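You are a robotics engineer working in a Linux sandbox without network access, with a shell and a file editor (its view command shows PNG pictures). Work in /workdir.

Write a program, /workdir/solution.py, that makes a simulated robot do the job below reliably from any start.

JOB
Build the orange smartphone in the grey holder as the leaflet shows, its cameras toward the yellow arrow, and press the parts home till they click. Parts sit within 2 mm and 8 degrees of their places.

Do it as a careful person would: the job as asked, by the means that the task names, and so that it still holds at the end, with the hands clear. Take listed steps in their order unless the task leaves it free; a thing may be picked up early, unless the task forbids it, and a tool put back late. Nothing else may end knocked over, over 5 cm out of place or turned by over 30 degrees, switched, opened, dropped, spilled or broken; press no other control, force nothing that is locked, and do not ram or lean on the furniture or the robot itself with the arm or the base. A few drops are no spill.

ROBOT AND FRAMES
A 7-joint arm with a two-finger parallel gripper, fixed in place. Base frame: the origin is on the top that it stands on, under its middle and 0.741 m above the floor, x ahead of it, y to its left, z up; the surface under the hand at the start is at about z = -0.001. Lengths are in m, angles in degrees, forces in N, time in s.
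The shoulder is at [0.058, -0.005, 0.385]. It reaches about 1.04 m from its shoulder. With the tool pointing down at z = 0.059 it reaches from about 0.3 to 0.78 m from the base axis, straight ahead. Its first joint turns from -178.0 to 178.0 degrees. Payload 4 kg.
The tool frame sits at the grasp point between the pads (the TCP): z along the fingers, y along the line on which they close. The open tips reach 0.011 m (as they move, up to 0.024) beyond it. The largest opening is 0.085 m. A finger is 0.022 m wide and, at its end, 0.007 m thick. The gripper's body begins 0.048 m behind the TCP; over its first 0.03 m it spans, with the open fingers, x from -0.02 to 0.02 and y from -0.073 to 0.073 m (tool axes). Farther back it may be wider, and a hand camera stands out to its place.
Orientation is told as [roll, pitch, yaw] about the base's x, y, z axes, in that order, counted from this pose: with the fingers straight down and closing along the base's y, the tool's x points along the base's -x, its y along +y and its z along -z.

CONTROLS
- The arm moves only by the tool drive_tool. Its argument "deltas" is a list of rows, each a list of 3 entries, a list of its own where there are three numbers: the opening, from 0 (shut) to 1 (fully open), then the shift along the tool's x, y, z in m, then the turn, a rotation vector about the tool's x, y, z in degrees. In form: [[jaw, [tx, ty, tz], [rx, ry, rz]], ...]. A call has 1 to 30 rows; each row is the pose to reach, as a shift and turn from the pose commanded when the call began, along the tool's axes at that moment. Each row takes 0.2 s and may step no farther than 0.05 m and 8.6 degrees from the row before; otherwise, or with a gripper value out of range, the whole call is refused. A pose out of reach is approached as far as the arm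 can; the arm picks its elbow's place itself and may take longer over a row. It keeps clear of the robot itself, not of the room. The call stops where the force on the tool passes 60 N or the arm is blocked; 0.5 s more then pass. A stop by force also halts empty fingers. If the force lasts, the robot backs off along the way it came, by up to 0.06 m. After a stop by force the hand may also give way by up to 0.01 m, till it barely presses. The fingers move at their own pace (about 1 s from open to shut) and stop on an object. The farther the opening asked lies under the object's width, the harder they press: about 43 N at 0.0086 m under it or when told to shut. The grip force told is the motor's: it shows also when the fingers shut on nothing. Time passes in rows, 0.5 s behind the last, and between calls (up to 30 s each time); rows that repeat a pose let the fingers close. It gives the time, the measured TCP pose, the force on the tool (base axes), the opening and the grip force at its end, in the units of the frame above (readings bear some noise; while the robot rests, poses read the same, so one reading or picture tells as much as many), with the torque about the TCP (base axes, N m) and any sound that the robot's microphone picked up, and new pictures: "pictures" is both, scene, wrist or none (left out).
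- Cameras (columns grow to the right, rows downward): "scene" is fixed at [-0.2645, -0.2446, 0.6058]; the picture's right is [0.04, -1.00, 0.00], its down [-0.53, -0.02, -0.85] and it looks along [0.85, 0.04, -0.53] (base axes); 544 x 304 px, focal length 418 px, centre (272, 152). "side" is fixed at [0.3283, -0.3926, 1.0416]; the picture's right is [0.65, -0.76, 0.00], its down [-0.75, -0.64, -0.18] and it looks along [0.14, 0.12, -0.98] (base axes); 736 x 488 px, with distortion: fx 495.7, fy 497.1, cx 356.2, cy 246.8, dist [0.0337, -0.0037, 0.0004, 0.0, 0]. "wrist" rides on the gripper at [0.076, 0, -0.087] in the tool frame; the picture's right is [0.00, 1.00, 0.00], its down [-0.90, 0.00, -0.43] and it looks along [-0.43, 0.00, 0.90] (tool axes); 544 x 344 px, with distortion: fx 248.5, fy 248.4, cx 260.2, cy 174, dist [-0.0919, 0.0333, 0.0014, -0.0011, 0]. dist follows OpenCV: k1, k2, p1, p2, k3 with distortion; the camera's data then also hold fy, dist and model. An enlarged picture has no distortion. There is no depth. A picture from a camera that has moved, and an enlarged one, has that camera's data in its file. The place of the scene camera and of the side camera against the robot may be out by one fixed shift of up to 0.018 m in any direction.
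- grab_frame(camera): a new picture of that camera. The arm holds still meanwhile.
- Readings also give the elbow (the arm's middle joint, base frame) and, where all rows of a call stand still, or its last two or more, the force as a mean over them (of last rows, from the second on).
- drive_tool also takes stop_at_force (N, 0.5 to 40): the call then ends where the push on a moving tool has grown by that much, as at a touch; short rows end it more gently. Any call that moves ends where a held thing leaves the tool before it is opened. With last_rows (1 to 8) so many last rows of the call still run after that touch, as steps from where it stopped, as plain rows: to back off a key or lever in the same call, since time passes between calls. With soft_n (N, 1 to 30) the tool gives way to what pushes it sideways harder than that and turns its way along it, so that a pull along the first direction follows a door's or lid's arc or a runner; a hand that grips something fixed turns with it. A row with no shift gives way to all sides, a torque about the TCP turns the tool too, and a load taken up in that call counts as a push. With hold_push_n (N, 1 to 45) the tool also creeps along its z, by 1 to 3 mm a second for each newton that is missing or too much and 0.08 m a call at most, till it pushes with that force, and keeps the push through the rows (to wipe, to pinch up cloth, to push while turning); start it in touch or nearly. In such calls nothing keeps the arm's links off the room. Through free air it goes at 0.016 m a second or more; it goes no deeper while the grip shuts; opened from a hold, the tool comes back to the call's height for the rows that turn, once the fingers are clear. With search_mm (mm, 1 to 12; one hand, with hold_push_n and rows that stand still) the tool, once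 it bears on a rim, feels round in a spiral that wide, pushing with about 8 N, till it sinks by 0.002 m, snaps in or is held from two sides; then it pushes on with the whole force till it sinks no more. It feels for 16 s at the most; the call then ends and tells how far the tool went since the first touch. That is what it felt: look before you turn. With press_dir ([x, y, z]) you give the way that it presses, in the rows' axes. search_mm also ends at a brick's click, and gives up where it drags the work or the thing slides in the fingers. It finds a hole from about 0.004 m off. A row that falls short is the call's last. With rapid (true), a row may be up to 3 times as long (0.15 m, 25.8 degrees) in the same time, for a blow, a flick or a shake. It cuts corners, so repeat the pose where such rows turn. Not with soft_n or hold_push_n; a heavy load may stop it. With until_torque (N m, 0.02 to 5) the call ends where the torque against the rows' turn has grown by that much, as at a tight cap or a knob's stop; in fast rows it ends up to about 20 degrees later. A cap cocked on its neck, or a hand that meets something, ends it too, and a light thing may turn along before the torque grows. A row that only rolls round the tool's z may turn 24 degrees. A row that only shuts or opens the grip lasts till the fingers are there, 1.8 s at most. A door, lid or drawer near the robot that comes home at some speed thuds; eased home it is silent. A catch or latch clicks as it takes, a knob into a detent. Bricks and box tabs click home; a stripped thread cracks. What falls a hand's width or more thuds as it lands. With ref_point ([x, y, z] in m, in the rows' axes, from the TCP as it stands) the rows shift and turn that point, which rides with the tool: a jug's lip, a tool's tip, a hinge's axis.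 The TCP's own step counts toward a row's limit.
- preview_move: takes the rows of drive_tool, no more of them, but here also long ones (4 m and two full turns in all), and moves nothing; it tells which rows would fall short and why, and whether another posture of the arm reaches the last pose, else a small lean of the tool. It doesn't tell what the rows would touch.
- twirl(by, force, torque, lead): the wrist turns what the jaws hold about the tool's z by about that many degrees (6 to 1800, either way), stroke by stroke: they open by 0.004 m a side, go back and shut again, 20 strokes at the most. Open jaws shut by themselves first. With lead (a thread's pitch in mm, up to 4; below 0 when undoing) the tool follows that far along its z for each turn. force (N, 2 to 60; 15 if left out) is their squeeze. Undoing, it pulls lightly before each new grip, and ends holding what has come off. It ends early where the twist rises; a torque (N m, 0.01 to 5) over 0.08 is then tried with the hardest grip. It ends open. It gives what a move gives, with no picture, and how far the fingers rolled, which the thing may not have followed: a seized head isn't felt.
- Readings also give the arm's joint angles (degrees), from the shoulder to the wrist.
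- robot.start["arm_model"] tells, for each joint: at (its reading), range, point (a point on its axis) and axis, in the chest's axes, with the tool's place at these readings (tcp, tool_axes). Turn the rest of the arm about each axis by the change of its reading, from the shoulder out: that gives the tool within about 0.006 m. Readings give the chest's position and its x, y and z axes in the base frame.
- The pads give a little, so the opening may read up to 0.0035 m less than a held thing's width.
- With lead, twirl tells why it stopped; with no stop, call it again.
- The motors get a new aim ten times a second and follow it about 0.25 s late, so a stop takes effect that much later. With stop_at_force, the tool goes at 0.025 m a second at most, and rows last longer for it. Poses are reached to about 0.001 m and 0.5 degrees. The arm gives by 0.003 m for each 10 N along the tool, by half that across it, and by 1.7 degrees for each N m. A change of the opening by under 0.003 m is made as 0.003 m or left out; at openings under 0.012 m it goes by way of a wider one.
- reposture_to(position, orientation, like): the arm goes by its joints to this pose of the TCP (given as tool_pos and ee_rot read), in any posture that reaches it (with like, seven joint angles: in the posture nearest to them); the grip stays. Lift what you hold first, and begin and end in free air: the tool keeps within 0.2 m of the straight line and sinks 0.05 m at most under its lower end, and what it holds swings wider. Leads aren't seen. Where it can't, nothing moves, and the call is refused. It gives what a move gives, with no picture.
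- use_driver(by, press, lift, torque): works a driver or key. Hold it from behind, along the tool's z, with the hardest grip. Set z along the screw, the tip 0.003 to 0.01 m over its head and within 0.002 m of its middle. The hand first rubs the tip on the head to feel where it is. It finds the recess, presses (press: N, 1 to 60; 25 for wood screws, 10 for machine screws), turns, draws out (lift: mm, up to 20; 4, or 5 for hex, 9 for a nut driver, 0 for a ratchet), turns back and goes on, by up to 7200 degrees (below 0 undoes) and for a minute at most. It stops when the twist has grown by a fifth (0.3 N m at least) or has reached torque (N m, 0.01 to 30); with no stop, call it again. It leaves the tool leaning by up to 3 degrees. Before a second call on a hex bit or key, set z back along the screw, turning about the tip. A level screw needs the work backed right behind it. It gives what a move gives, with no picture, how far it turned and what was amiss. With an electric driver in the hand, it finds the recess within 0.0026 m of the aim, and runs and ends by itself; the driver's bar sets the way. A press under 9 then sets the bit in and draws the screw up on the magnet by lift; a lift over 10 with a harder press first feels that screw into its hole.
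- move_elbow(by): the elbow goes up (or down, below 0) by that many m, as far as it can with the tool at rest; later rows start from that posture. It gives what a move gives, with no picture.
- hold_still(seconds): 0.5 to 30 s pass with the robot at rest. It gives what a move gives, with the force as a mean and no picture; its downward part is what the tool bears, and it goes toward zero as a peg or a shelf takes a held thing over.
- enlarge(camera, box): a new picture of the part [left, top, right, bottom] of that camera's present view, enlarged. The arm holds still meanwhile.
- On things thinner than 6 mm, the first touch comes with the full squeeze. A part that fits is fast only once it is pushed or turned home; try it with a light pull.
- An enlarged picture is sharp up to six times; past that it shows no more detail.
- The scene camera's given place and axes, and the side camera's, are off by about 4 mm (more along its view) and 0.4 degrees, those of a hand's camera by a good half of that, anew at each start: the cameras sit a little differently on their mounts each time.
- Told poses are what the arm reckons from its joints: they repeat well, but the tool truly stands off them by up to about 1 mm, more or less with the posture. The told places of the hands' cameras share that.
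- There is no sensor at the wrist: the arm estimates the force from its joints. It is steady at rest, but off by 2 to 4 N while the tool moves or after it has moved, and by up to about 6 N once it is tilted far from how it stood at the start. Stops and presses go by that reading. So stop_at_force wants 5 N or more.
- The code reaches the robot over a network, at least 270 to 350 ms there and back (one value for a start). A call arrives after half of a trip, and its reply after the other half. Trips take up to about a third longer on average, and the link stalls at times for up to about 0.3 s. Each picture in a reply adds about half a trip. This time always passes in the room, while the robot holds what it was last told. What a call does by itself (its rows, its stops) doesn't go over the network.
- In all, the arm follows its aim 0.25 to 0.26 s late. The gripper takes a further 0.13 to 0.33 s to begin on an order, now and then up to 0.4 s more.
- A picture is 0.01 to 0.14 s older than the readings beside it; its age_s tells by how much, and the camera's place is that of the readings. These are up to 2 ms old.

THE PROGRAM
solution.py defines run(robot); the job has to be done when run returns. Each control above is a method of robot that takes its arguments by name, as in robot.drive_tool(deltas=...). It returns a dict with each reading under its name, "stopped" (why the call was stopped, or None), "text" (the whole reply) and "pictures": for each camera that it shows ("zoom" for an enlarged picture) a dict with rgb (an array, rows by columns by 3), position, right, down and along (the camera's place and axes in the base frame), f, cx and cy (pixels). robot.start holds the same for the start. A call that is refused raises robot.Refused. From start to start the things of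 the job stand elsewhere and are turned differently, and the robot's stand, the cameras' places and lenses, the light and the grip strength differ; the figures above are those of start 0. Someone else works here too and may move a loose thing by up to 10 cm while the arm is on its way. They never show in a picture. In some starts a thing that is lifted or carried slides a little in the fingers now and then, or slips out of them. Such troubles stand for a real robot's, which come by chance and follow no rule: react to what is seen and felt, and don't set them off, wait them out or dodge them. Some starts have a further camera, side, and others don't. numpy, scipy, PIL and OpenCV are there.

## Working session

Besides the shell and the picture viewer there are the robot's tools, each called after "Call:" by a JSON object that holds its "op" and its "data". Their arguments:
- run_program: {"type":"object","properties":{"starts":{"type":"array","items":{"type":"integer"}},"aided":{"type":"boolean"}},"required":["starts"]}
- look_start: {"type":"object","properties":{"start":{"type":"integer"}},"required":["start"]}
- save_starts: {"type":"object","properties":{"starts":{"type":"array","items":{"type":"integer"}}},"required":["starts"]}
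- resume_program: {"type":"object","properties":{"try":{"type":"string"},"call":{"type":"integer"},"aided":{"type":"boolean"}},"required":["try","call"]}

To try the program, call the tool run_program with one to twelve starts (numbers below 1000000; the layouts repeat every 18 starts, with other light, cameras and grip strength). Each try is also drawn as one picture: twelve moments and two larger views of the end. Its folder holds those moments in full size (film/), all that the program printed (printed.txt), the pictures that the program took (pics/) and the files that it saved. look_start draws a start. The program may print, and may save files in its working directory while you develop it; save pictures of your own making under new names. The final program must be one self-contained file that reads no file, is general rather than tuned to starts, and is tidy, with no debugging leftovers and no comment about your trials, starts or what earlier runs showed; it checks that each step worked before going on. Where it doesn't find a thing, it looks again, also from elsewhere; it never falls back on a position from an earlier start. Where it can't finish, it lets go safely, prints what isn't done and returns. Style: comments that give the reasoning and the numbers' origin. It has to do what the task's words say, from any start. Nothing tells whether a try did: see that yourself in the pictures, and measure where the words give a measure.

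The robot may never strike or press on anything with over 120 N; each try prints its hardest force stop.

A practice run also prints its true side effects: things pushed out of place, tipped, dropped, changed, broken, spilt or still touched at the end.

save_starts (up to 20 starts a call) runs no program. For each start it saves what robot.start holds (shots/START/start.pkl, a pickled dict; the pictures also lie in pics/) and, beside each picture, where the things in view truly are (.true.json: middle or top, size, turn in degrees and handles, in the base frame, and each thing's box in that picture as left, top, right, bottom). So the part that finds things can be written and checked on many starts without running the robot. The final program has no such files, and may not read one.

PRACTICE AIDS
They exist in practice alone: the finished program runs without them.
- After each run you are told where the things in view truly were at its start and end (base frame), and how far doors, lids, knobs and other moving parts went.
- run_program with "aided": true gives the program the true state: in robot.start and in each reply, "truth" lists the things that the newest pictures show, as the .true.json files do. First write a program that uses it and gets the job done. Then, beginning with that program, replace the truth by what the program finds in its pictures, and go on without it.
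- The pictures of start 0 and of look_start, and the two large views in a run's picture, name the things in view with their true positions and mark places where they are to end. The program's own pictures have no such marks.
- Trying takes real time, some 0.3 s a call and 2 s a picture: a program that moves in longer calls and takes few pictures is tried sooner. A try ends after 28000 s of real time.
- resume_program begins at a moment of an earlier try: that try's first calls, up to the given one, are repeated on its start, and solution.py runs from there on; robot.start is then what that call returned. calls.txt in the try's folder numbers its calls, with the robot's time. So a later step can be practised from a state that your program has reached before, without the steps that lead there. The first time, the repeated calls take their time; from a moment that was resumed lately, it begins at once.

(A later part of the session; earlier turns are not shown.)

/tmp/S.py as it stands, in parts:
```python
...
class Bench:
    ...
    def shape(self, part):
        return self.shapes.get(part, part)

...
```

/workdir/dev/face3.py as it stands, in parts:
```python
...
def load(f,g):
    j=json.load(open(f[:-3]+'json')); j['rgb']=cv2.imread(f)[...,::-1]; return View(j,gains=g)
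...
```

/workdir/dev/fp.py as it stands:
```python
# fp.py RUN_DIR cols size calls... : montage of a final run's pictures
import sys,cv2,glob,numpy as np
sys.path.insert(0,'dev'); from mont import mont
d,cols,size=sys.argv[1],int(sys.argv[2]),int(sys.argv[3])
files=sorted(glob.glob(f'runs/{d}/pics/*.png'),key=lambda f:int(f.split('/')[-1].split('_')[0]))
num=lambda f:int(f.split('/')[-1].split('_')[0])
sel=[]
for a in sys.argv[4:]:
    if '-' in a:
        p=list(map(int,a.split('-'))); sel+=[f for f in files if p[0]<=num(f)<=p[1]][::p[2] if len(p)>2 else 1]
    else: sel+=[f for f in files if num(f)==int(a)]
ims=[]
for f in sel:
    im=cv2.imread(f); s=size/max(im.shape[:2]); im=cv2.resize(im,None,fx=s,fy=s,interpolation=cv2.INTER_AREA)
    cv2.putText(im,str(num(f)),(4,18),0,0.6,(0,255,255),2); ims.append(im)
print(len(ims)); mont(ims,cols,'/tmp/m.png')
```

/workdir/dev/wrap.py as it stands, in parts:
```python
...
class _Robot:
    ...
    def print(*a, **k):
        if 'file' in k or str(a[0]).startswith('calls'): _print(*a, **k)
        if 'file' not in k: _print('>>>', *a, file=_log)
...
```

View /tmp/ends.png

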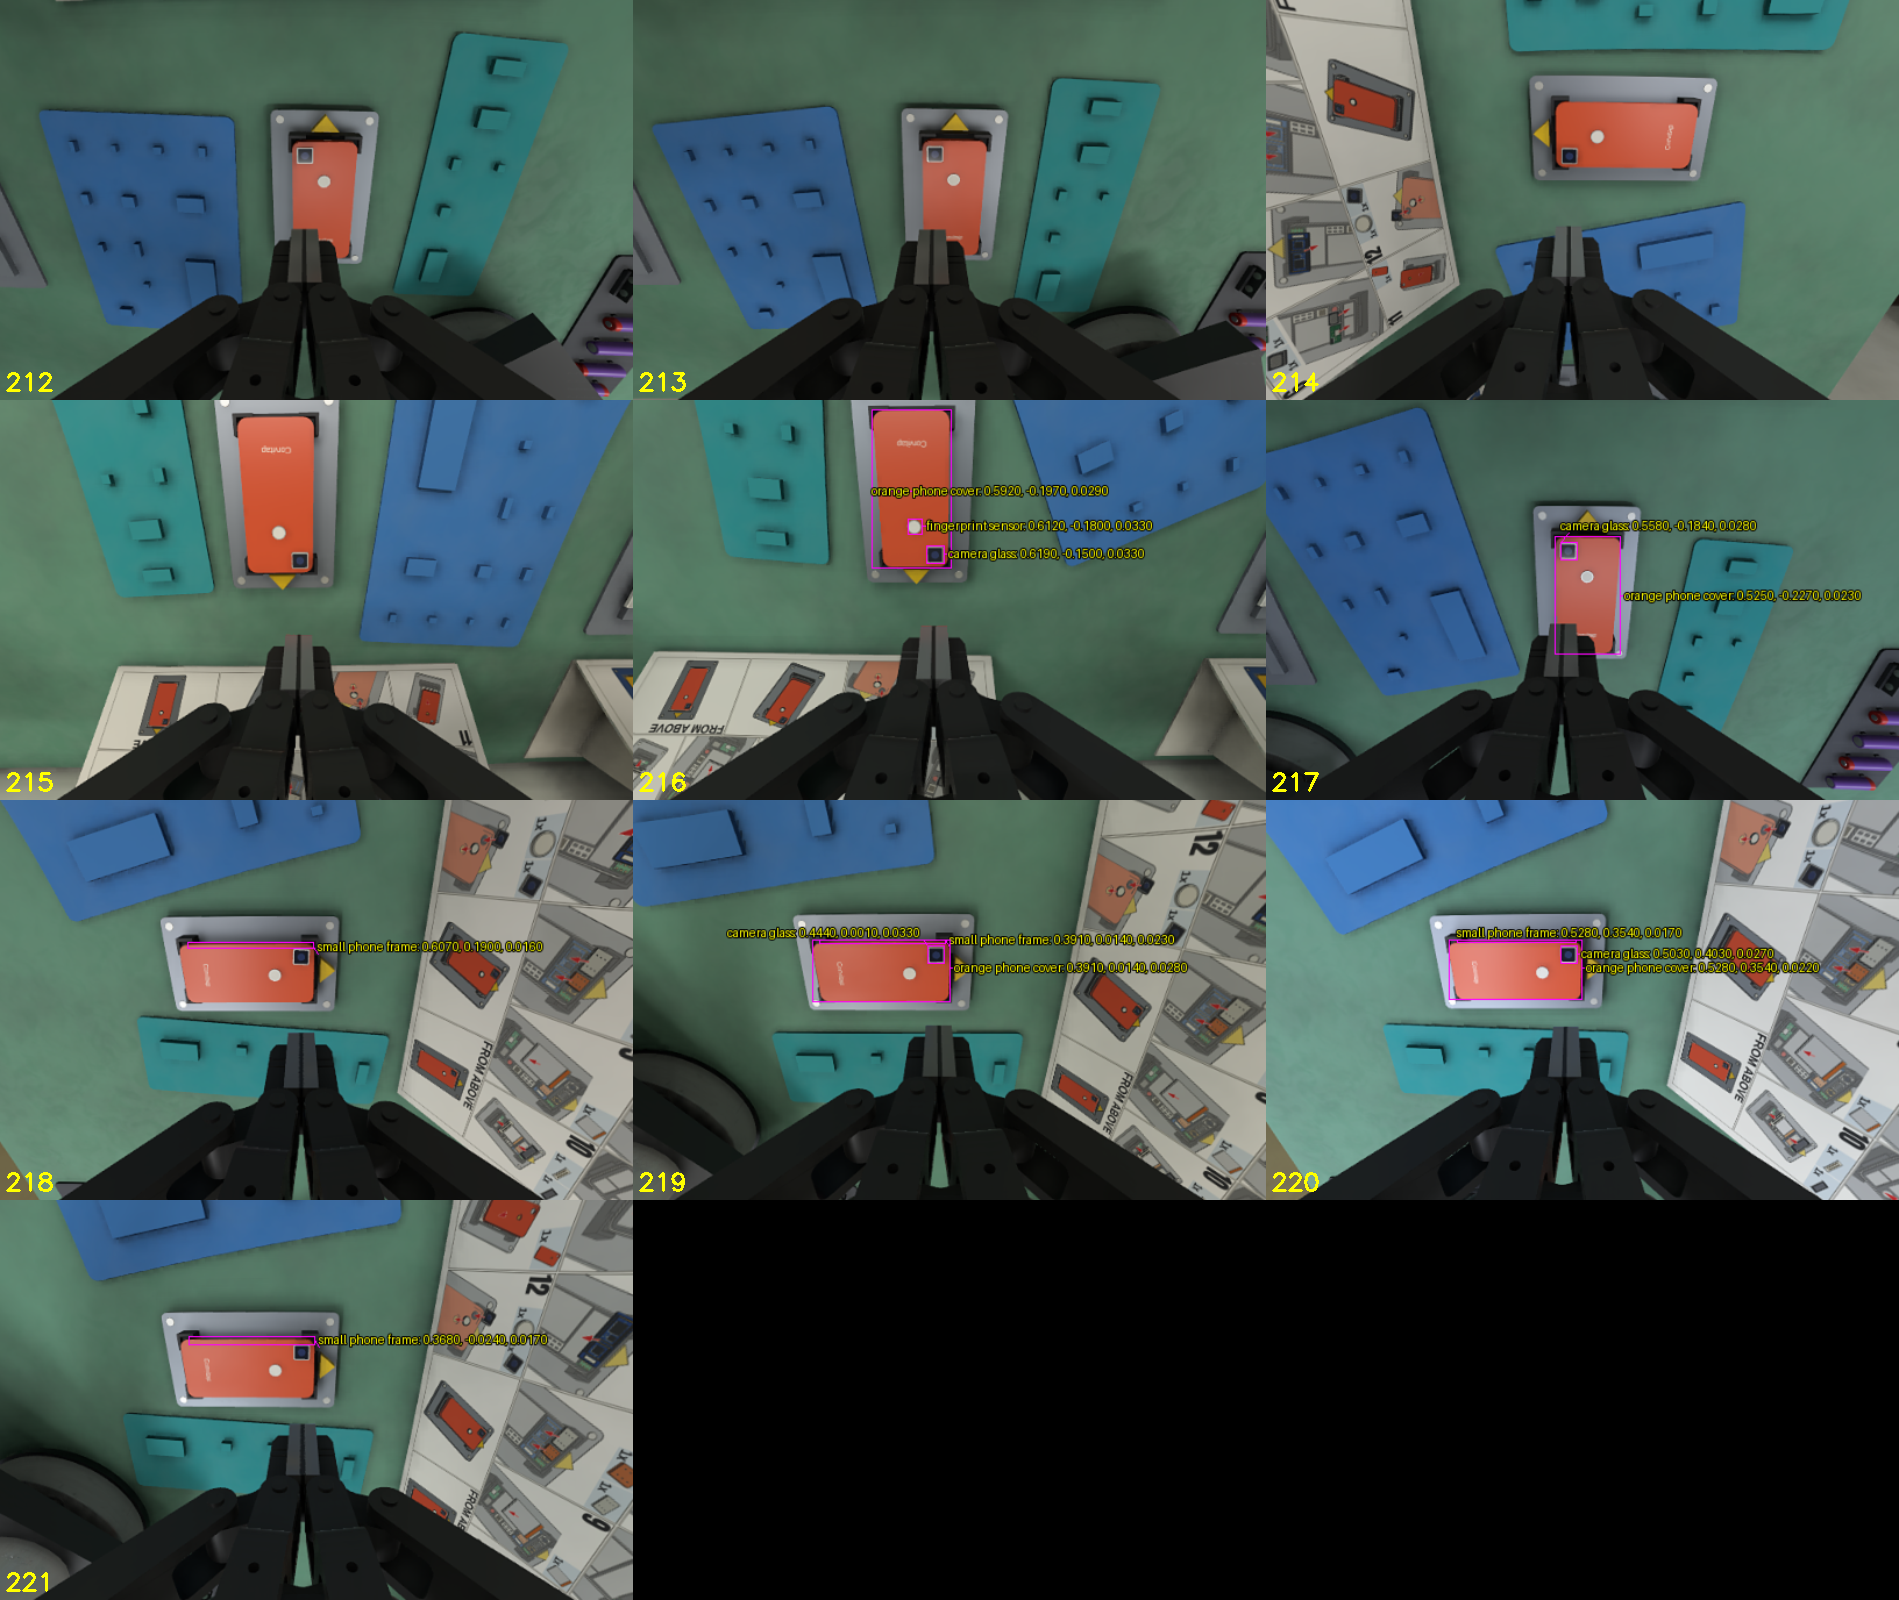

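```bash
cd /workdir; python3 - <<'E'
import cv2,numpy as np,glob,json
num=lambda f:int(f.split('/')[-1].split('_')[0])
ims=[];ins=[]
for s in range(212,222):
    fs=sorted(glob.glob(f'runs/099_start{s}/pics/*.png'),key=num)
    im=cv2.imread(fs[-1]); h,w=im.shape[:2]
    m=((im.min(2)>130)&(np.ptp(im.astype(int),axis=2)<45)).astype(np.uint8)
    n,l,st,c=cv2.connectedComponentsWithStats(m)
    k=min([k for k in range(1,n) if st[k,4]>800],key=lambda k:np.hypot(*(c[k]-(w/2,h/2))))
    cr=cv2.getRectSubPix(im,(110,110),tuple(map(float,c[k]))); a=cv2.resize(cr,(300,300),interpolation=cv2.INTER_CUBIC)
    mid=cr[45:65,45:65].mean((0,1)); b=np.clip((cv2.GaussianBlur(a,(0,0),1.5)-mid)*5+150,0,255).astype(np.uint8)
    cv2.putText(a,str(s),(5,20),0,.7,(0,255,255),2); ims.append(np.vstack([a,b]))
cv2.imwrite('/tmp/sens.png',np.vstack([np.hstack(ims[:5]),np.hstack(ims[5:])]))
for s in (216,217,219,220):
    fs=sorted(glob.glob(f'runs/099_start{s}/pics/*.png'),key=num)
    print(s,[(num(f),round(json.load(open(f[:-3]+'json')).get('f',0))) for f in fs[-40:]])
E
```

```text
Traceback (most recent call last):
  File "<stdin>", line 9, in <module>
ValueError: min() iterable argument is empty
```

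View /tmp/sens.png

```text
The path /tmp/sens.png does not exist. Please provide a valid path.
```

```bash
cd /workdir; python3 - <<'E'
import cv2,numpy as np,glob,json
num=lambda f:int(f.split('/')[-1].split('_')[0])
ims=[];ins=[]
for s in range(212,222):
    fs=sorted(glob.glob(f'runs/099_start{s}/pics/*.png'),key=num)
    im=cv2.imread(fs[-1]); h,w=im.shape[:2]
    cr=cv2.getRectSubPix(im,(120,120),(w/2,h/2-8)); a=cv2.resize(cr,(300,300),interpolation=cv2.INTER_CUBIC)
    mid=cr[52:68,52:68].mean((0,1)); b=np.clip((cv2.GaussianBlur(a,(0,0),1.5)-mid)*5+150,0,255).astype(np.uint8)
    cv2.putText(a,str(s),(5,20),0,.7,(0,255,255),2); ims.append(np.vstack([a,b])); print(fs[-3:],im.shape)
cv2.imwrite('/tmp/sens.png',np.vstack([np.hstack(ims[:5]),np.hstack(ims[5:])]))
E
```

```text
['runs/099_start212/pics/888_zoom.png', 'runs/099_start212/pics/892_zoom.png', 'runs/099_start212/pics/897_zoom.png'] (346, 544, 3)
['runs/099_start213/pics/904_zoom.png', 'runs/099_start213/pics/909_zoom.png', 'runs/099_start213/pics/914_zoom.png'] (346, 544, 3)
['runs/099_start214/pics/951_zoom.png', 'runs/099_start214/pics/953_zoom.png', 'runs/099_start214/pics/958_zoom.png'] (346, 544, 3)
['runs/099_start215/pics/933_zoom.png', 'runs/099_start215/pics/935_zoom.png', 'runs/099_start215/pics/940_zoom.png'] (346, 544, 3)
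['runs/099_start216/pics/914_zoom.png', 'runs/099_start216/pics/916_zoom.png', 'runs/099_start216/pics/921_zoom.png'] (346, 544, 3)
['runs/099_start217/pics/884_zoom.png', 'runs/099_start217/pics/886_zoom.png', 'runs/099_start217/pics/891_zoom.png'] (346, 544, 3)
['runs/099_start218/pics/905_zoom.png', 'runs/099_start218/pics/908_zoom.png', 'runs/099_start218/pics/913_zoom.png'] (346, 544, 3)
['runs/099_start219/pics/842_zoom.png', 'runs/099_start219/pics/844_zoom.png', 'runs/099_start219/pics/849_zoom.png'] (346, 544, 3)
['runs/099_start220/pics/2721_zoom.png', 'runs/099_start220/pics/2723_zoom.png', 'runs/099_start220/pics/2728_zoom.png'] (346, 544, 3)
['runs/099_start221/pics/946_zoom.png', 'runs/099_start221/pics/950_zoom.png', 'runs/099_start221/pics/955_zoom.png'] (346, 544, 3)
```

View /tmp/sens.png

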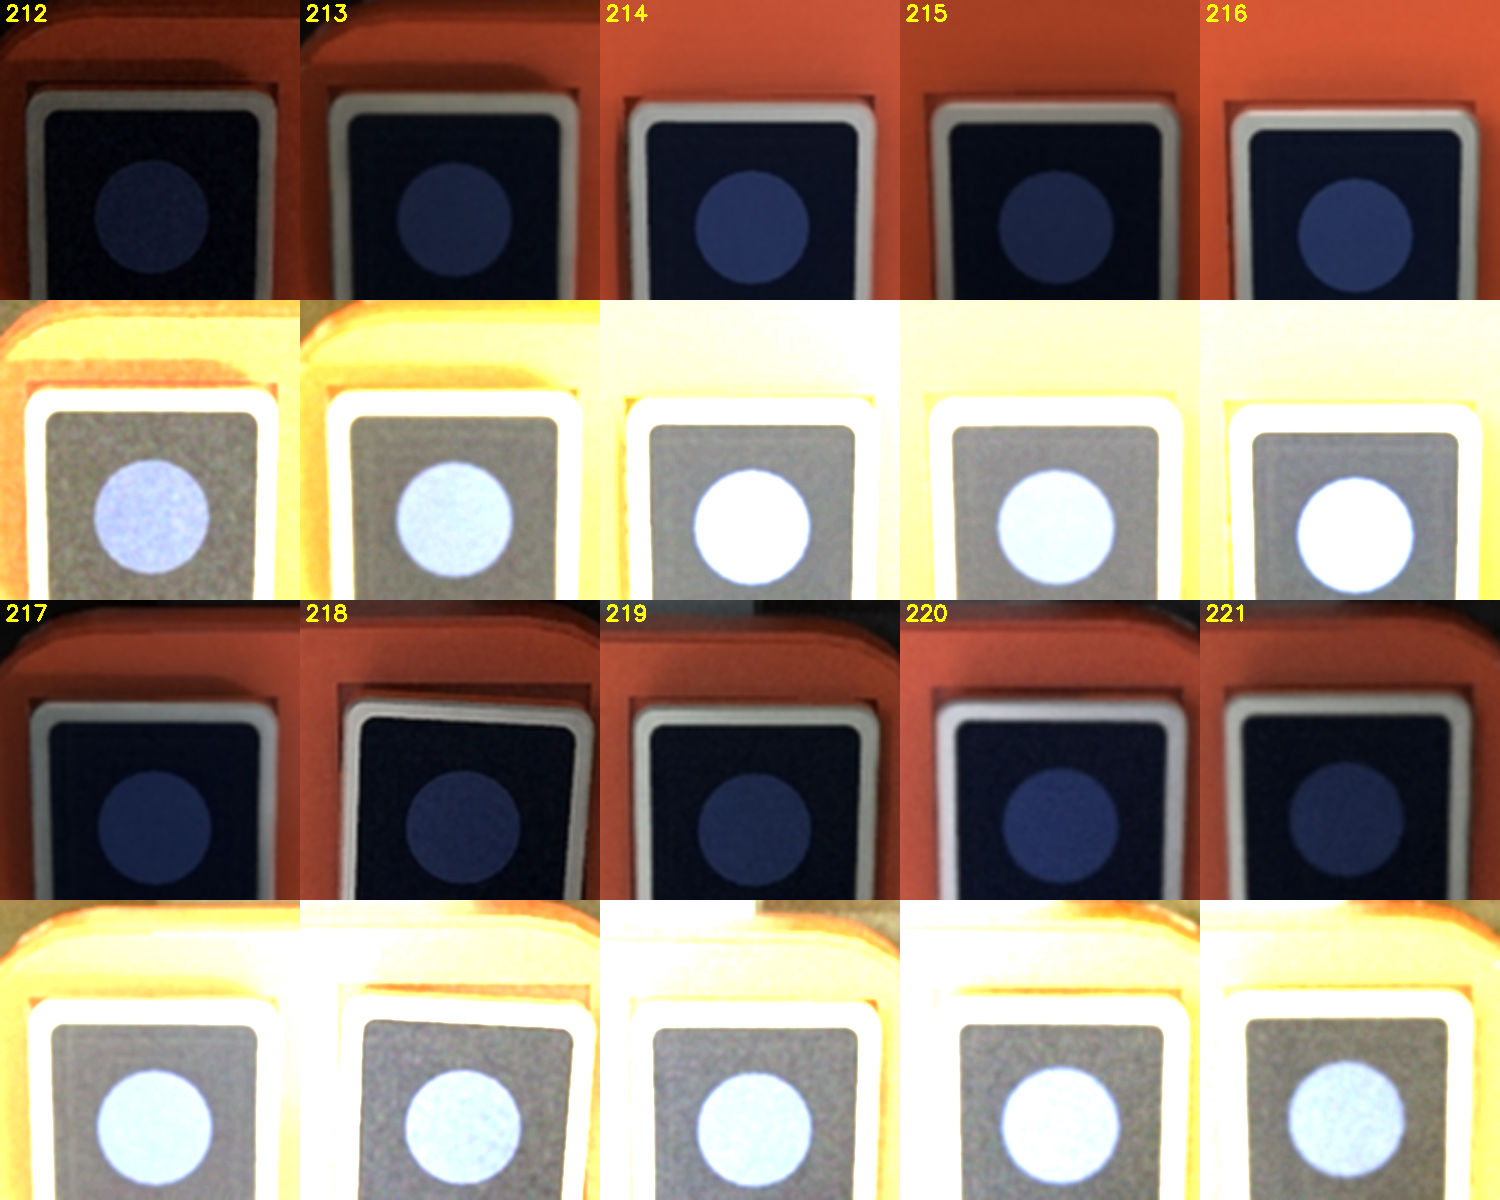

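```bash
cd /workdir; python3 - <<'E'
import glob,json
num=lambda f:int(f.split('/')[-1].split('_')[0])
for s in (216,217,219,220):
    fs=sorted(glob.glob(f'runs/099_start{s}/pics/*.png'),key=num)
    J=[(num(f),json.load(open(f[:-3]+'json'))) for f in fs]
    print(s,[(n,round(j.get('f',0)),round(j['position'][2]*1000)) for n,j in J[-45:] if j['position'][2]>0.19])
print(J[-1][1].keys())
E
python3 dev/fp.py 099_start220 8 230 480-2400-6
```

```text
216 [(696, 443, 215), (779, 443, 214), (793, 233, 398), (794, 401, 398), (795, 733, 398), (796, 620, 398), (843, 428, 214)]
217 [(661, 447, 210), (662, 1475, 210), (695, 443, 209), (696, 1468, 209), (776, 443, 210), (786, 233, 398), (787, 403, 398), (788, 667, 398), (829, 436, 209)]
219 [(641, 442, 213), (716, 443, 214), (724, 233, 398), (725, 403, 398), (726, 746, 398), (727, 771, 398), (786, 431, 214)]
220 [(2514, 442, 208), (2515, 1475, 208), (2516, 1466, 208), (2591, 439, 208), (2592, 1466, 208), (2601, 233, 398), (2602, 403, 398), (2603, 665, 398), (2604, 799, 398), (2613, 233, 398), (2614, 404, 398), (2615, 676, 398), (2624, 233, 398), (2625, 404, 398), (2626, 697, 398), (2665, 431, 207)]
dict_keys(['position', 'right', 'down', 'along', 'f', 'cx', 'cy', 'age_s'])
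227
```

View /tmp/m.png

```text
read_image /tmp/m.png failed: ret.returncode=1, ret.stderr=b'convert: the picture is 1840x4234 pixels; each side may be at most 4096\n'
```

```bash
cd /workdir; python3 - <<'E'
import cv2,numpy as np,glob,json
num=lambda f:int(f.split('/')[-1].split('_')[0])
ims=[]
for s in range(212,222):
    fs=sorted(glob.glob(f'runs/099_start{s}/pics/*.png'),key=num)
    for f in fs[::-1]:
        im=cv2.imread(f); h,w=im.shape[:2]; cr=cv2.getRectSubPix(im,(120,120),(w/2,h/2+16))
        mid=cr[52:68,52:68].mean((0,1)); cs=np.array([cr[y:y+8,x:x+8].mean((0,1)) for y in (0,112) for x in (0,112)])
        if mid.min()>60 and mid[2]<1.4*mid[0] and (cs[:,2]>1.7*cs[:,0]).all(): break
    a=cv2.resize(cr,(260,260),interpolation=cv2.INTER_CUBIC); b=np.clip((cv2.GaussianBlur(a,(0,0),1.5)-mid)*5+150,0,255).astype(np.uint8)
    cv2.putText(a,f'{s}/{num(f)}',(5,20),0,.7,(0,255,255),2); ims.append(np.vstack([a,b]))
cv2.imwrite('/tmp/sens.png',np.vstack([np.hstack(ims[:5]),np.hstack(ims[5:])]))
ins=[]
for s,n in ((216,779),(217,776),(219,716),(220,2591)):
    im=cv2.resize(cv2.imread(f'runs/099_start{s}/pics/{n}_zoom.png'),(816,519),interpolation=cv2.INTER_CUBIC); cv2.putText(im,str(s),(5,25),0,.8,(0,255,255),2); ins.append(im)
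cv2.imwrite('/tmp/ins.png',np.vstack([np.hstack(ins[:2]),np.hstack(ins[2:])]))
fs=sorted(glob.glob('runs/099_start220/pics/*.png'),key=num)
J=[(num(f),json.load(open(f[:-3]+'json'))) for f in fs]
print([n for n,j in J if j['position'][2]<0.24 and 300<n<2500])
E
```

```text
[315, 317, 319, 326, 330, 338, 341, 345, 349, 354, 363, 365, 373, 377, 379, 383, 393, 395, 401, 406, 412, 416, 426, 429, 438, 443, 445, 447, 449, 453, 461, 470, 478, 487, 490, 501, 505, 509, 511, 515, 531, 532, 533, 534, 536, 543, 551, 561, 562, 564, 2116, 2129, 2143, 2157, 2158, 2160, 2167, 2177, 2180, 2198, 2205, 2209, 2217, 2220, 2224, 2233, 2234, 2240, 2247, 2251, 2254, 2258, 2267, 2269, 2277, 2281, 2285, 2288, 2290, 2292, 2296, 2309, 2310, 2311, 2313, 2321, 2325, 2328, 2330, 2333, 2335, 2340, 2349, 2350, 2351, 2353, 2360, 2364, 2369, 2373, 2382, 2383, 2384, 2386, 2393, 2397, 2406, 2409, 2411, 2413, 2417, 2433, 2443, 2444, 2445, 2447, 2451, 2467, 2474, 2478, 2480, 2483, 2486, 2488, 2492]
```

View /tmp/sens.png

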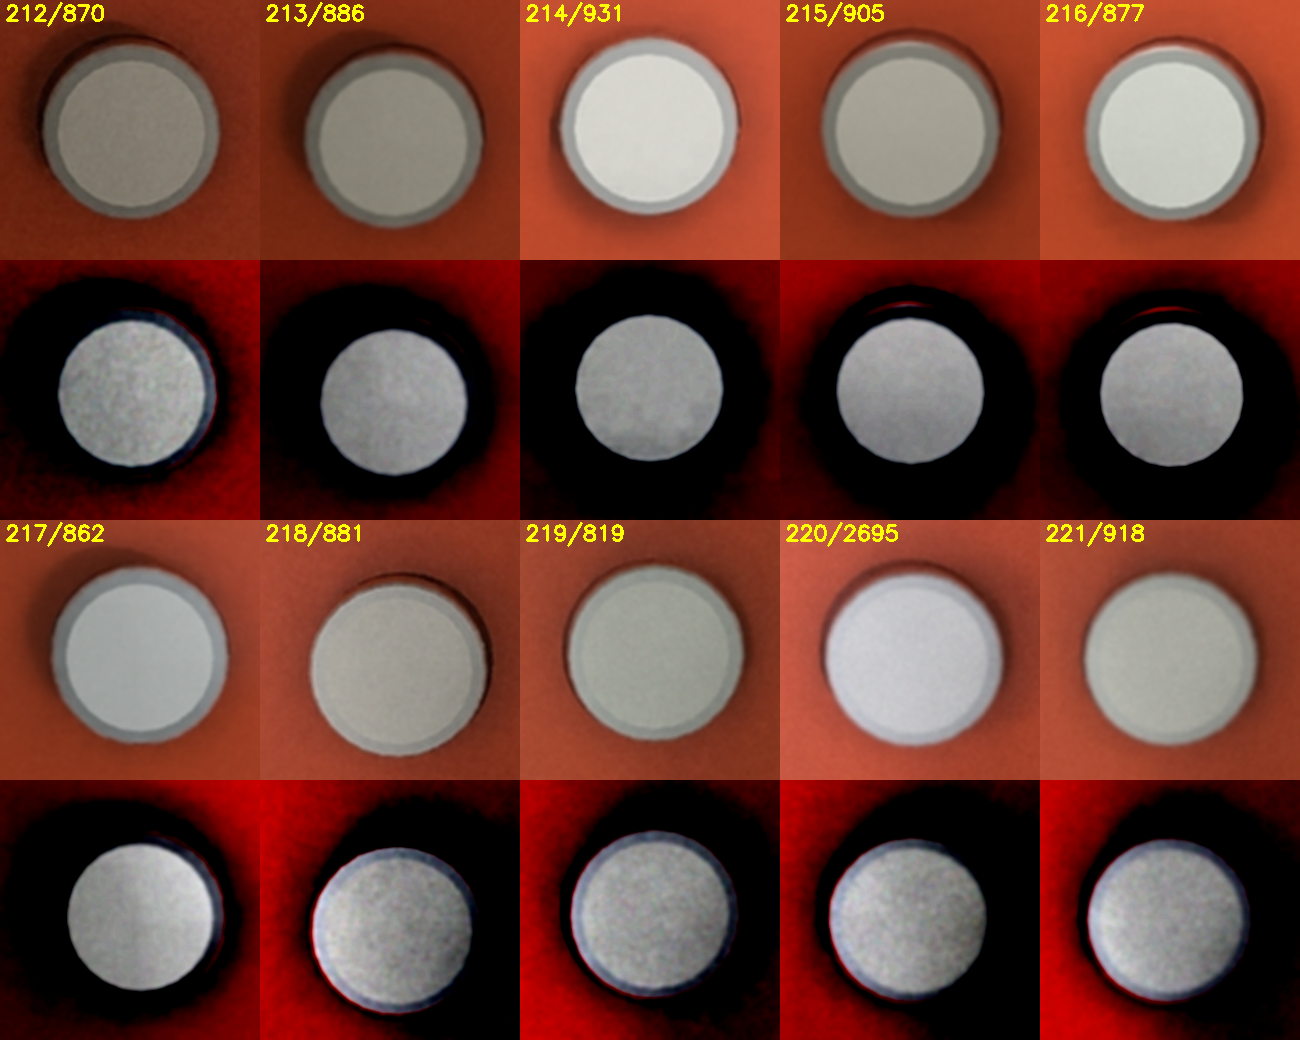

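View /tmp/ins.png

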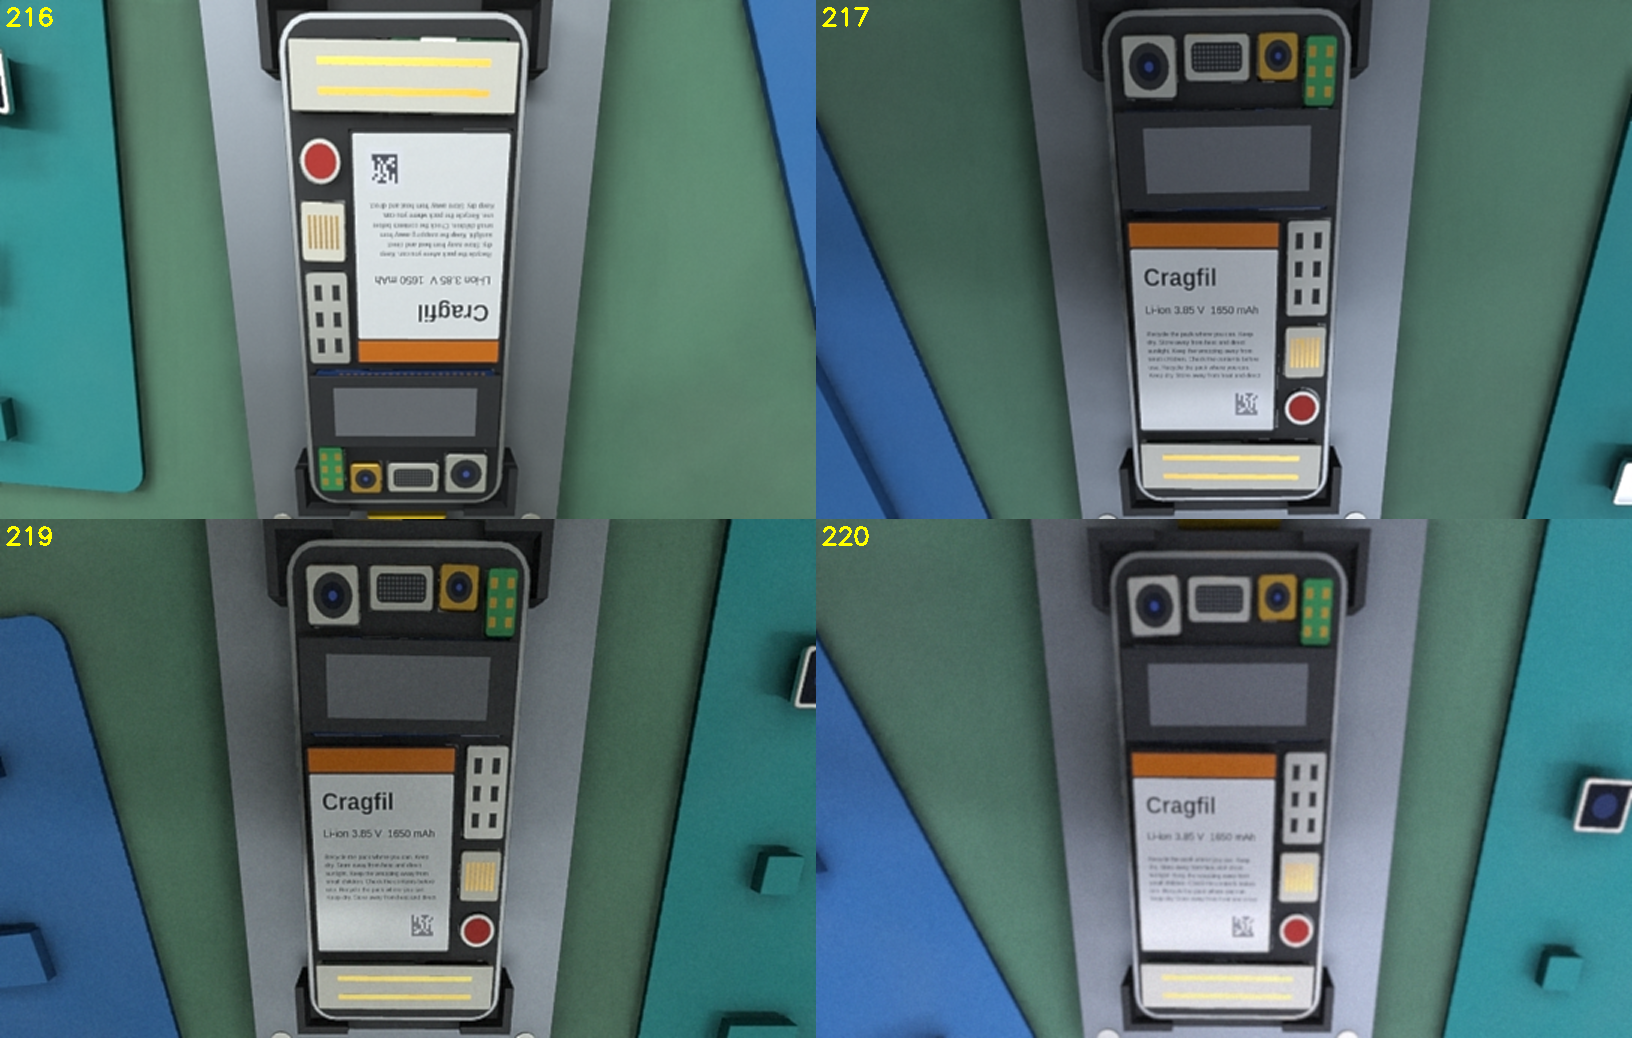

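```bash
cd /workdir; grep -n -i "left\|stop" runs/099_start216/calls.txt runs/099_start219/calls.txt | head; python3 dev/fp.py 099_start220 6 310 449 453 461 470 478 487 490 501 505 515 531 532 533 534 536 543 551 561 562 564 566-570 2116 2129 2143 2157 2158 2160 2167 2177 2180 2198 2205 2209 2217 2220 2224 2233; sed -n '/    def search/,/^    def [a-z_]*(self/p' src/5_bench.py
```

```text
39
    def search(self, part):
        """Finds a lost part, however it lies. What might be it is enlarged and read, outward from where it was."""
        near, half = self.last.get(part, self.at[HOLDER]), TILE / 2 + 12 + 0.7 * part.size.max()
        best, read = Sighting(0.3, None, None), []
        self.fallen.add(part)
        for k, (view, middle) in enumerate(self.tiles(near[:3, 3], half)):
            on_holder = apart(middle, self.at[HOLDER]) < half + 60
            hints = [s.T for z in (0, BED)[:1 + on_holder] for shape in [part] + part.overturned
                     for s in spot(view, shape, raised(middle, z), half + 15, spread=AFAR)
                     if s.score > (0.25 if shape is part else 0.45) and self.credit(part, shape, self.land(view, s.T)) > 0.6]
            hints += [T for T in blobs(view, part, middle, half) if apart(T, self.at[HOLDER]) > 30
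                      and self.credit(part, part.overturned[0], self.land(view, T)) > 0.6 and self.vacant(T[:3, 3], 2, HOLDER)]
            for T in [flattened(near)] * (k == 0) + [self.land(view, T) for T in hints]:
                if best.score < 0.65 and not any(apart(T, P) < 6 for P in read):
                    read.append(T)
                    close = self.arm.look(carry(T, part.corners(16)))
                    for sighting in self.readings(part, close, T, 6 + part.size.max() / 8):
                        P = self.land(close, flattened(sighting.T))
                        score = sighting.score * self.credit(part, sighting.shape, P) * (1 - apart(P, near) / 2000)
                        if apart(P, near) > 150 and self.seen_against(P[None, :3, 3], LOW)[-1, 0] < 0:
                            score *= 0.6  # it may be a drawing on a leaflet that stands in the line of sight
                        if score > best.score:
                            best = Sighting(score, P, sighting.shape)
            if best.score > (0.65 if k < 4 else 0.55):
                break
        if best.T is None:
            raise Trouble(f"the {part.name} is not in sight")
        self.note(part, part, best.T)  # how it lies is left to a closer look
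        if best.shape is part and best.score > SURE:
            self.fallen.discard(part)

    def land(self, view, T):
```

View /tmp/m.png

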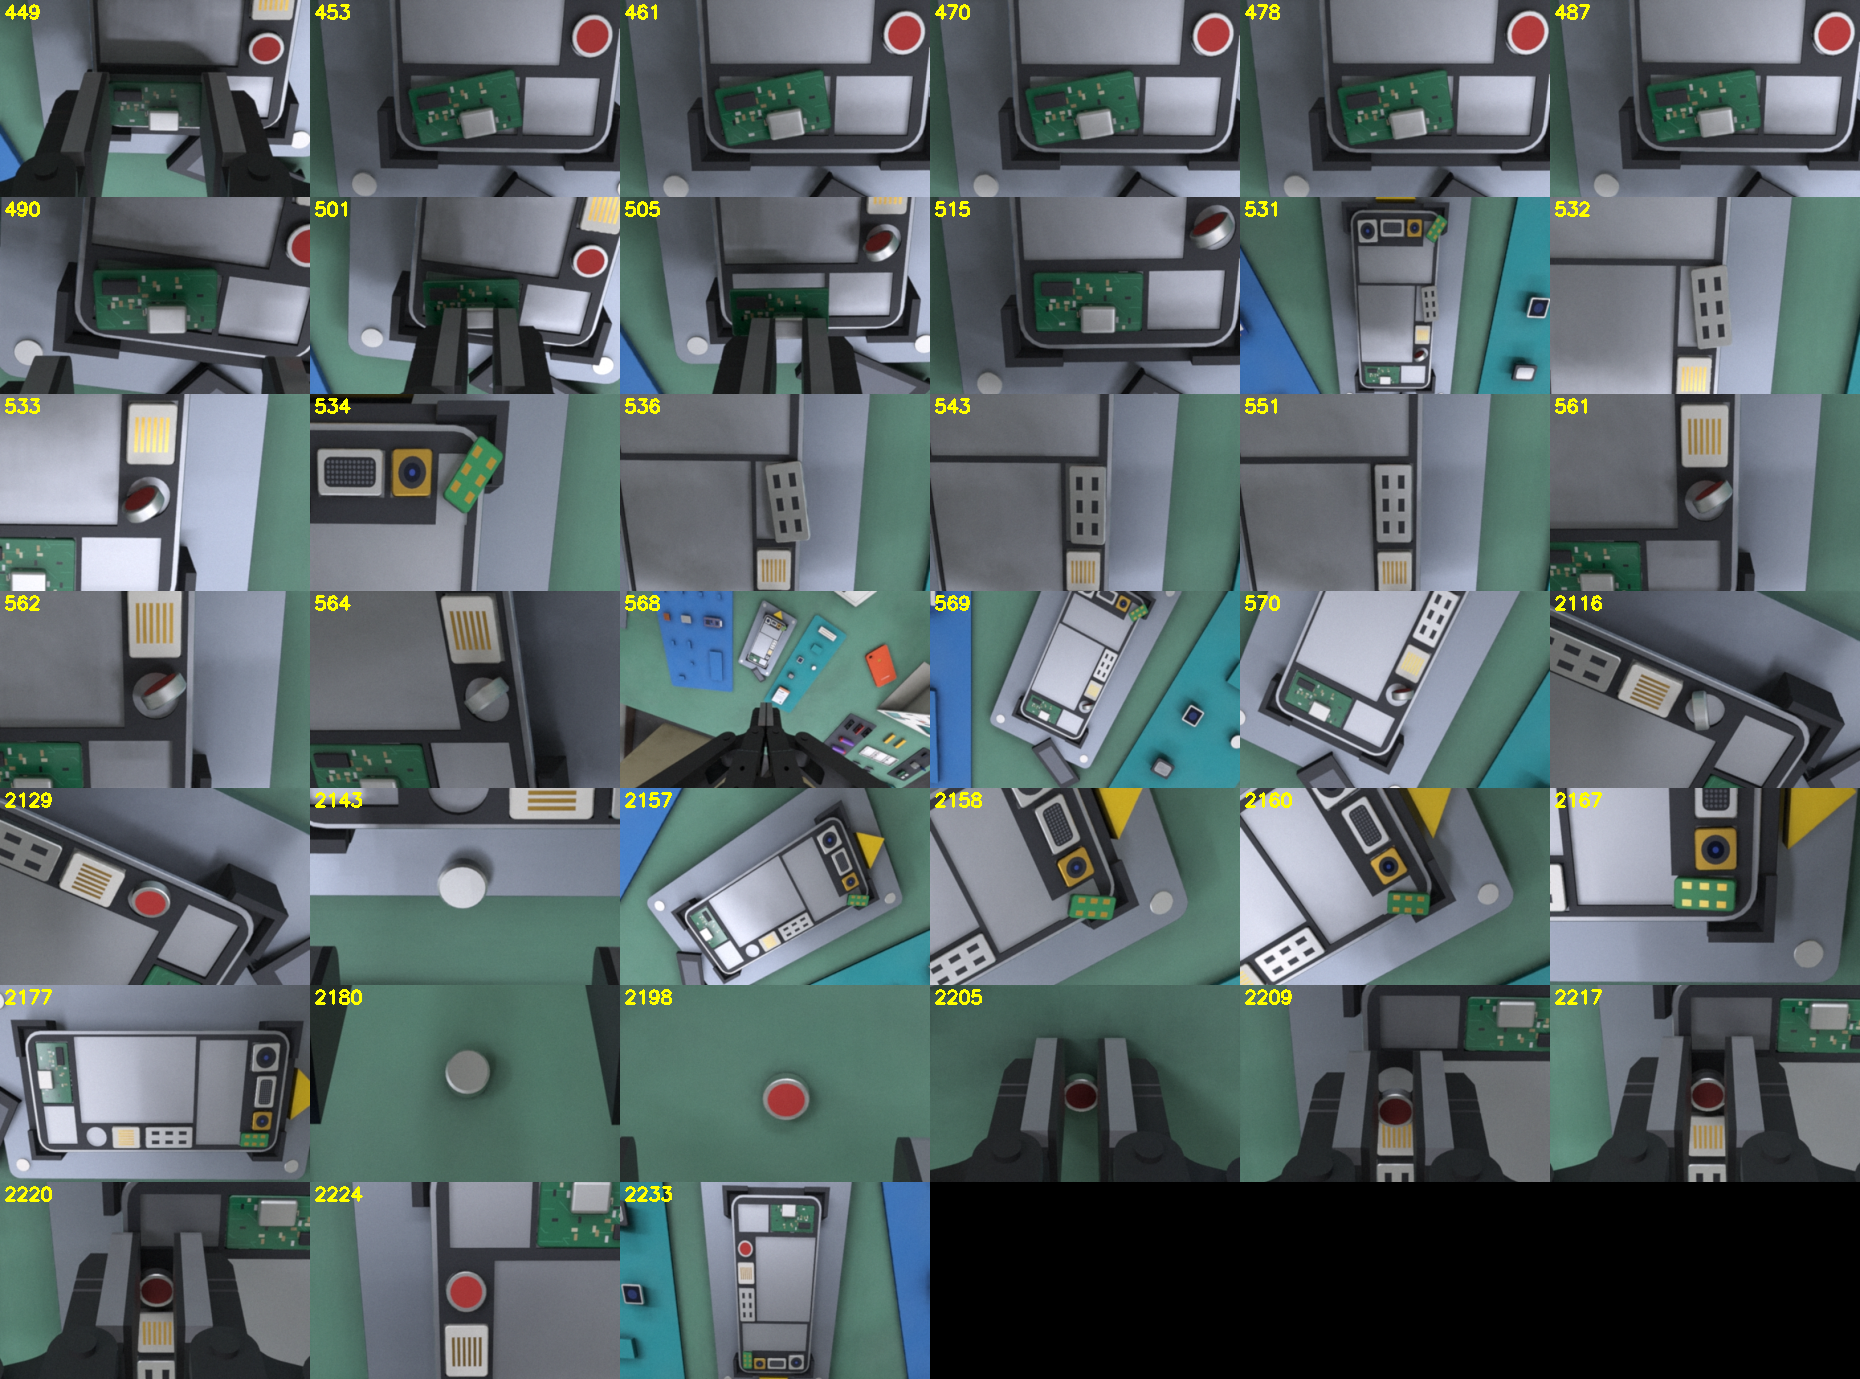

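```bash
cd /workdir; python3 - <<'E'
import numpy as np
P=dict(f=(0,0),e=(-2,53),j=(22,50),s=(21,6),c=(21,-16),m=(21,-32),k=(15,-50),r=(-18,51),fc=(12,53),b=(0,31.5),L=(-11,31.5),S=(11,31.5),p=(-10.5,-50),B=(-6.5,-10.5),W=(0,31.5),N=(0,-50),C=(0,0),G=(-18,51),F=(0,26))
D={212:"f 360 -36 -133;e 399 -70 -134;j 381 -86 -133;s 350 -55 -133;c 333 -40 -133;m 322 -29 -132;k 313 -12 -134;r 409 -57 -131;fc 390 -81 -133;b 383 -57 -133;L 390 -49 -133;S 375 -65 -133;p 330 6 -134;B 357 -24 -134;W 383 -57 -133;N 324 -2 -133",
213:"f 384 74 -121;e 430 49 -120;j 415 30 -121;s 378 53 -121;c 359 64 -121;m 345 73 -120;k 333 87 -121;r 437 64 -120;fc 423 37 -121;b 411 58 -121;L 416 67 -121;S 405 49 -120;p 346 109 -120;B 378 85 -121;W 411 58 59;N 341 100 -122",
214:"f 590 264 -2;e 590 317 -2;j 614 313 -2;s 611 270 -2;c 611 248 -2;m 610 231 -2;k 603 214 -2;r 575 316 -2;fc 605 317 -3;b 592 296 -2;L 581 296 -2;S 603 295 -2;p 578 215 -2;B 584 254 -2;W 592 296 -2;N 588 215 -3",
215:"f 591 -65 -33;e 618 -20 -33;j 637 -35 -33;s 611 -72 -33;c 599 -90 -33;m 590 -103 -34;k 575 -115 -33;r 604 -13 -33;fc 630 -28 -34;b 608 -39 -34;L 599 -33 -34;S 617 -45 -33;p 554 -101 -33;B 579 -70 -34;W 608 -39 -33;N 563 -107 -32",
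216:"f 592 -197 -49;e 631 -161 -51;s 610 -209 -49;c 593 -223 -49;k 564 -241 -50;r 619 -150 -50;b 616 -176 -49;L 609 -168 -50;S 623 -185 -49;p 547 -221 -50;B 580 -199 -50;W 616 -176 -50;N 554 -229 -50;C 592 -197 -50;G 619 -150 -49;F 612 -180 -52",
217:"f 525 -227 -57;e 568 -197 -56;j 579 -218 -56;s 542 -242 -57;c 524 -254 -58;k 492 -267 -57;r 558 -184 -57;b 552 -210 -57;L 546 -201 -56;S 558 -219 -57;p 478 -246 -57;B 513 -228 -57;W 552 -210 124;N 484 -255 -58;C 525 -227 -57;G 558 -184 -57",
218:"f 607 190 -11;e 614 242 -12;j 637 235 -11;s 628 192 -11;c 624 171 -10;m 621 154 -10;k 612 138 -11;r 599 244 -11;fc 628 240 -12;b 613 221 -10;L 602 223 -11;S 623 219 -11;p 587 143 -12;B 598 181 -11;W 613 221 169;N 597 141 -11",
219:"f 391 14 -123;e 436 -13 -123;j 421 -32 -123;s 385 -7 -123;c 366 6 -124;k 341 29 -123;r 443 1 -123;b 417 -3 -123;L 423 6 -123;S 411 -12 -123;p 355 50 -123;B 386 25 -123;W 417 -3 -124;N 350 41 -123;C 391 14 -123;G 444 1 -123",
220:"f 528 354 7;e 519 406 7;j 543 406 7;s 548 363 7;c 550 341 8;k 549 306 7;r 503 403 10;b 524 385 8;L 513 384 7;S 534 387 7;p 523 303 7;B 522 343 7;W 524 385 -172;N 534 305 7;C 528 354 7;G 503 403 7",
221:"f 368 -24 -133;e 408 -58 -134;j 389 -74 -133;s 357 -43 -133;c 342 -28 -131;m 330 -17 -131;k 321 0 -132;r 417 -45 -133;fc 398 -68 -135;b 391 -45 -133;L 398 -37 -133;S 383 -53 -134;p 338 18 -131;B 364 -12 -133;W 391 -45 -131;N 331 10 -133"}
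for s,t in D.items():
    R={a.split()[0]:list(map(float,a.split()[1:])) for a in t.split(';')}; x,y,a=R['f']
    e={k:abs((complex(v[0]-x,v[1]-y))*np.exp(-1j*np.radians(a))-complex(*P[k])) for k,v in R.items()}
    w={k:abs((v[2]-a+90)%180-90) for k,v in R.items()}
    print(s,max(e,key=e.get),round(max(e.values()),1),'mm',max(w.values()),'deg; end for end:',[k for k,v in R.items() if abs((v[2]-a+180)%360-180)>90])
E
cmp solution.py runs/099_start212/solution.py && echo same file as tested
python3 dev/fp.py 099_start216 7 260 843-921; cp /tmp/m.png /tmp/a.png; python3 dev/fp.py 099_start219 7 260 716-800; python3 -c "
import cv2,numpy as np; cv2.imwrite('/tmp/slips.png',np.vstack([cv2.imread('/tmp/a.png'),cv2.imread('/tmp/m.png')]))"
```

```text
212 e 1.3 mm 2.0 deg; end for end: []
213 m 0.9 mm 1.0 deg; end for end: ['W']
214 r 1.3 mm 1.0 deg; end for end: []
215 k 1.4 mm 1.0 deg; end for end: []
216 p 1.0 mm 3.0 deg; end for end: []
217 N 1.2 mm 1.0 deg; end for end: ['W']
218 e 1.2 mm 1.0 deg; end for end: ['W']
219 N 1.0 mm 1.0 deg; end for end: []
220 S 1.1 mm 3.0 deg; end for end: ['W']
221 s 1.2 mm 2.0 deg; end for end: []
same file as tested
15
19
```

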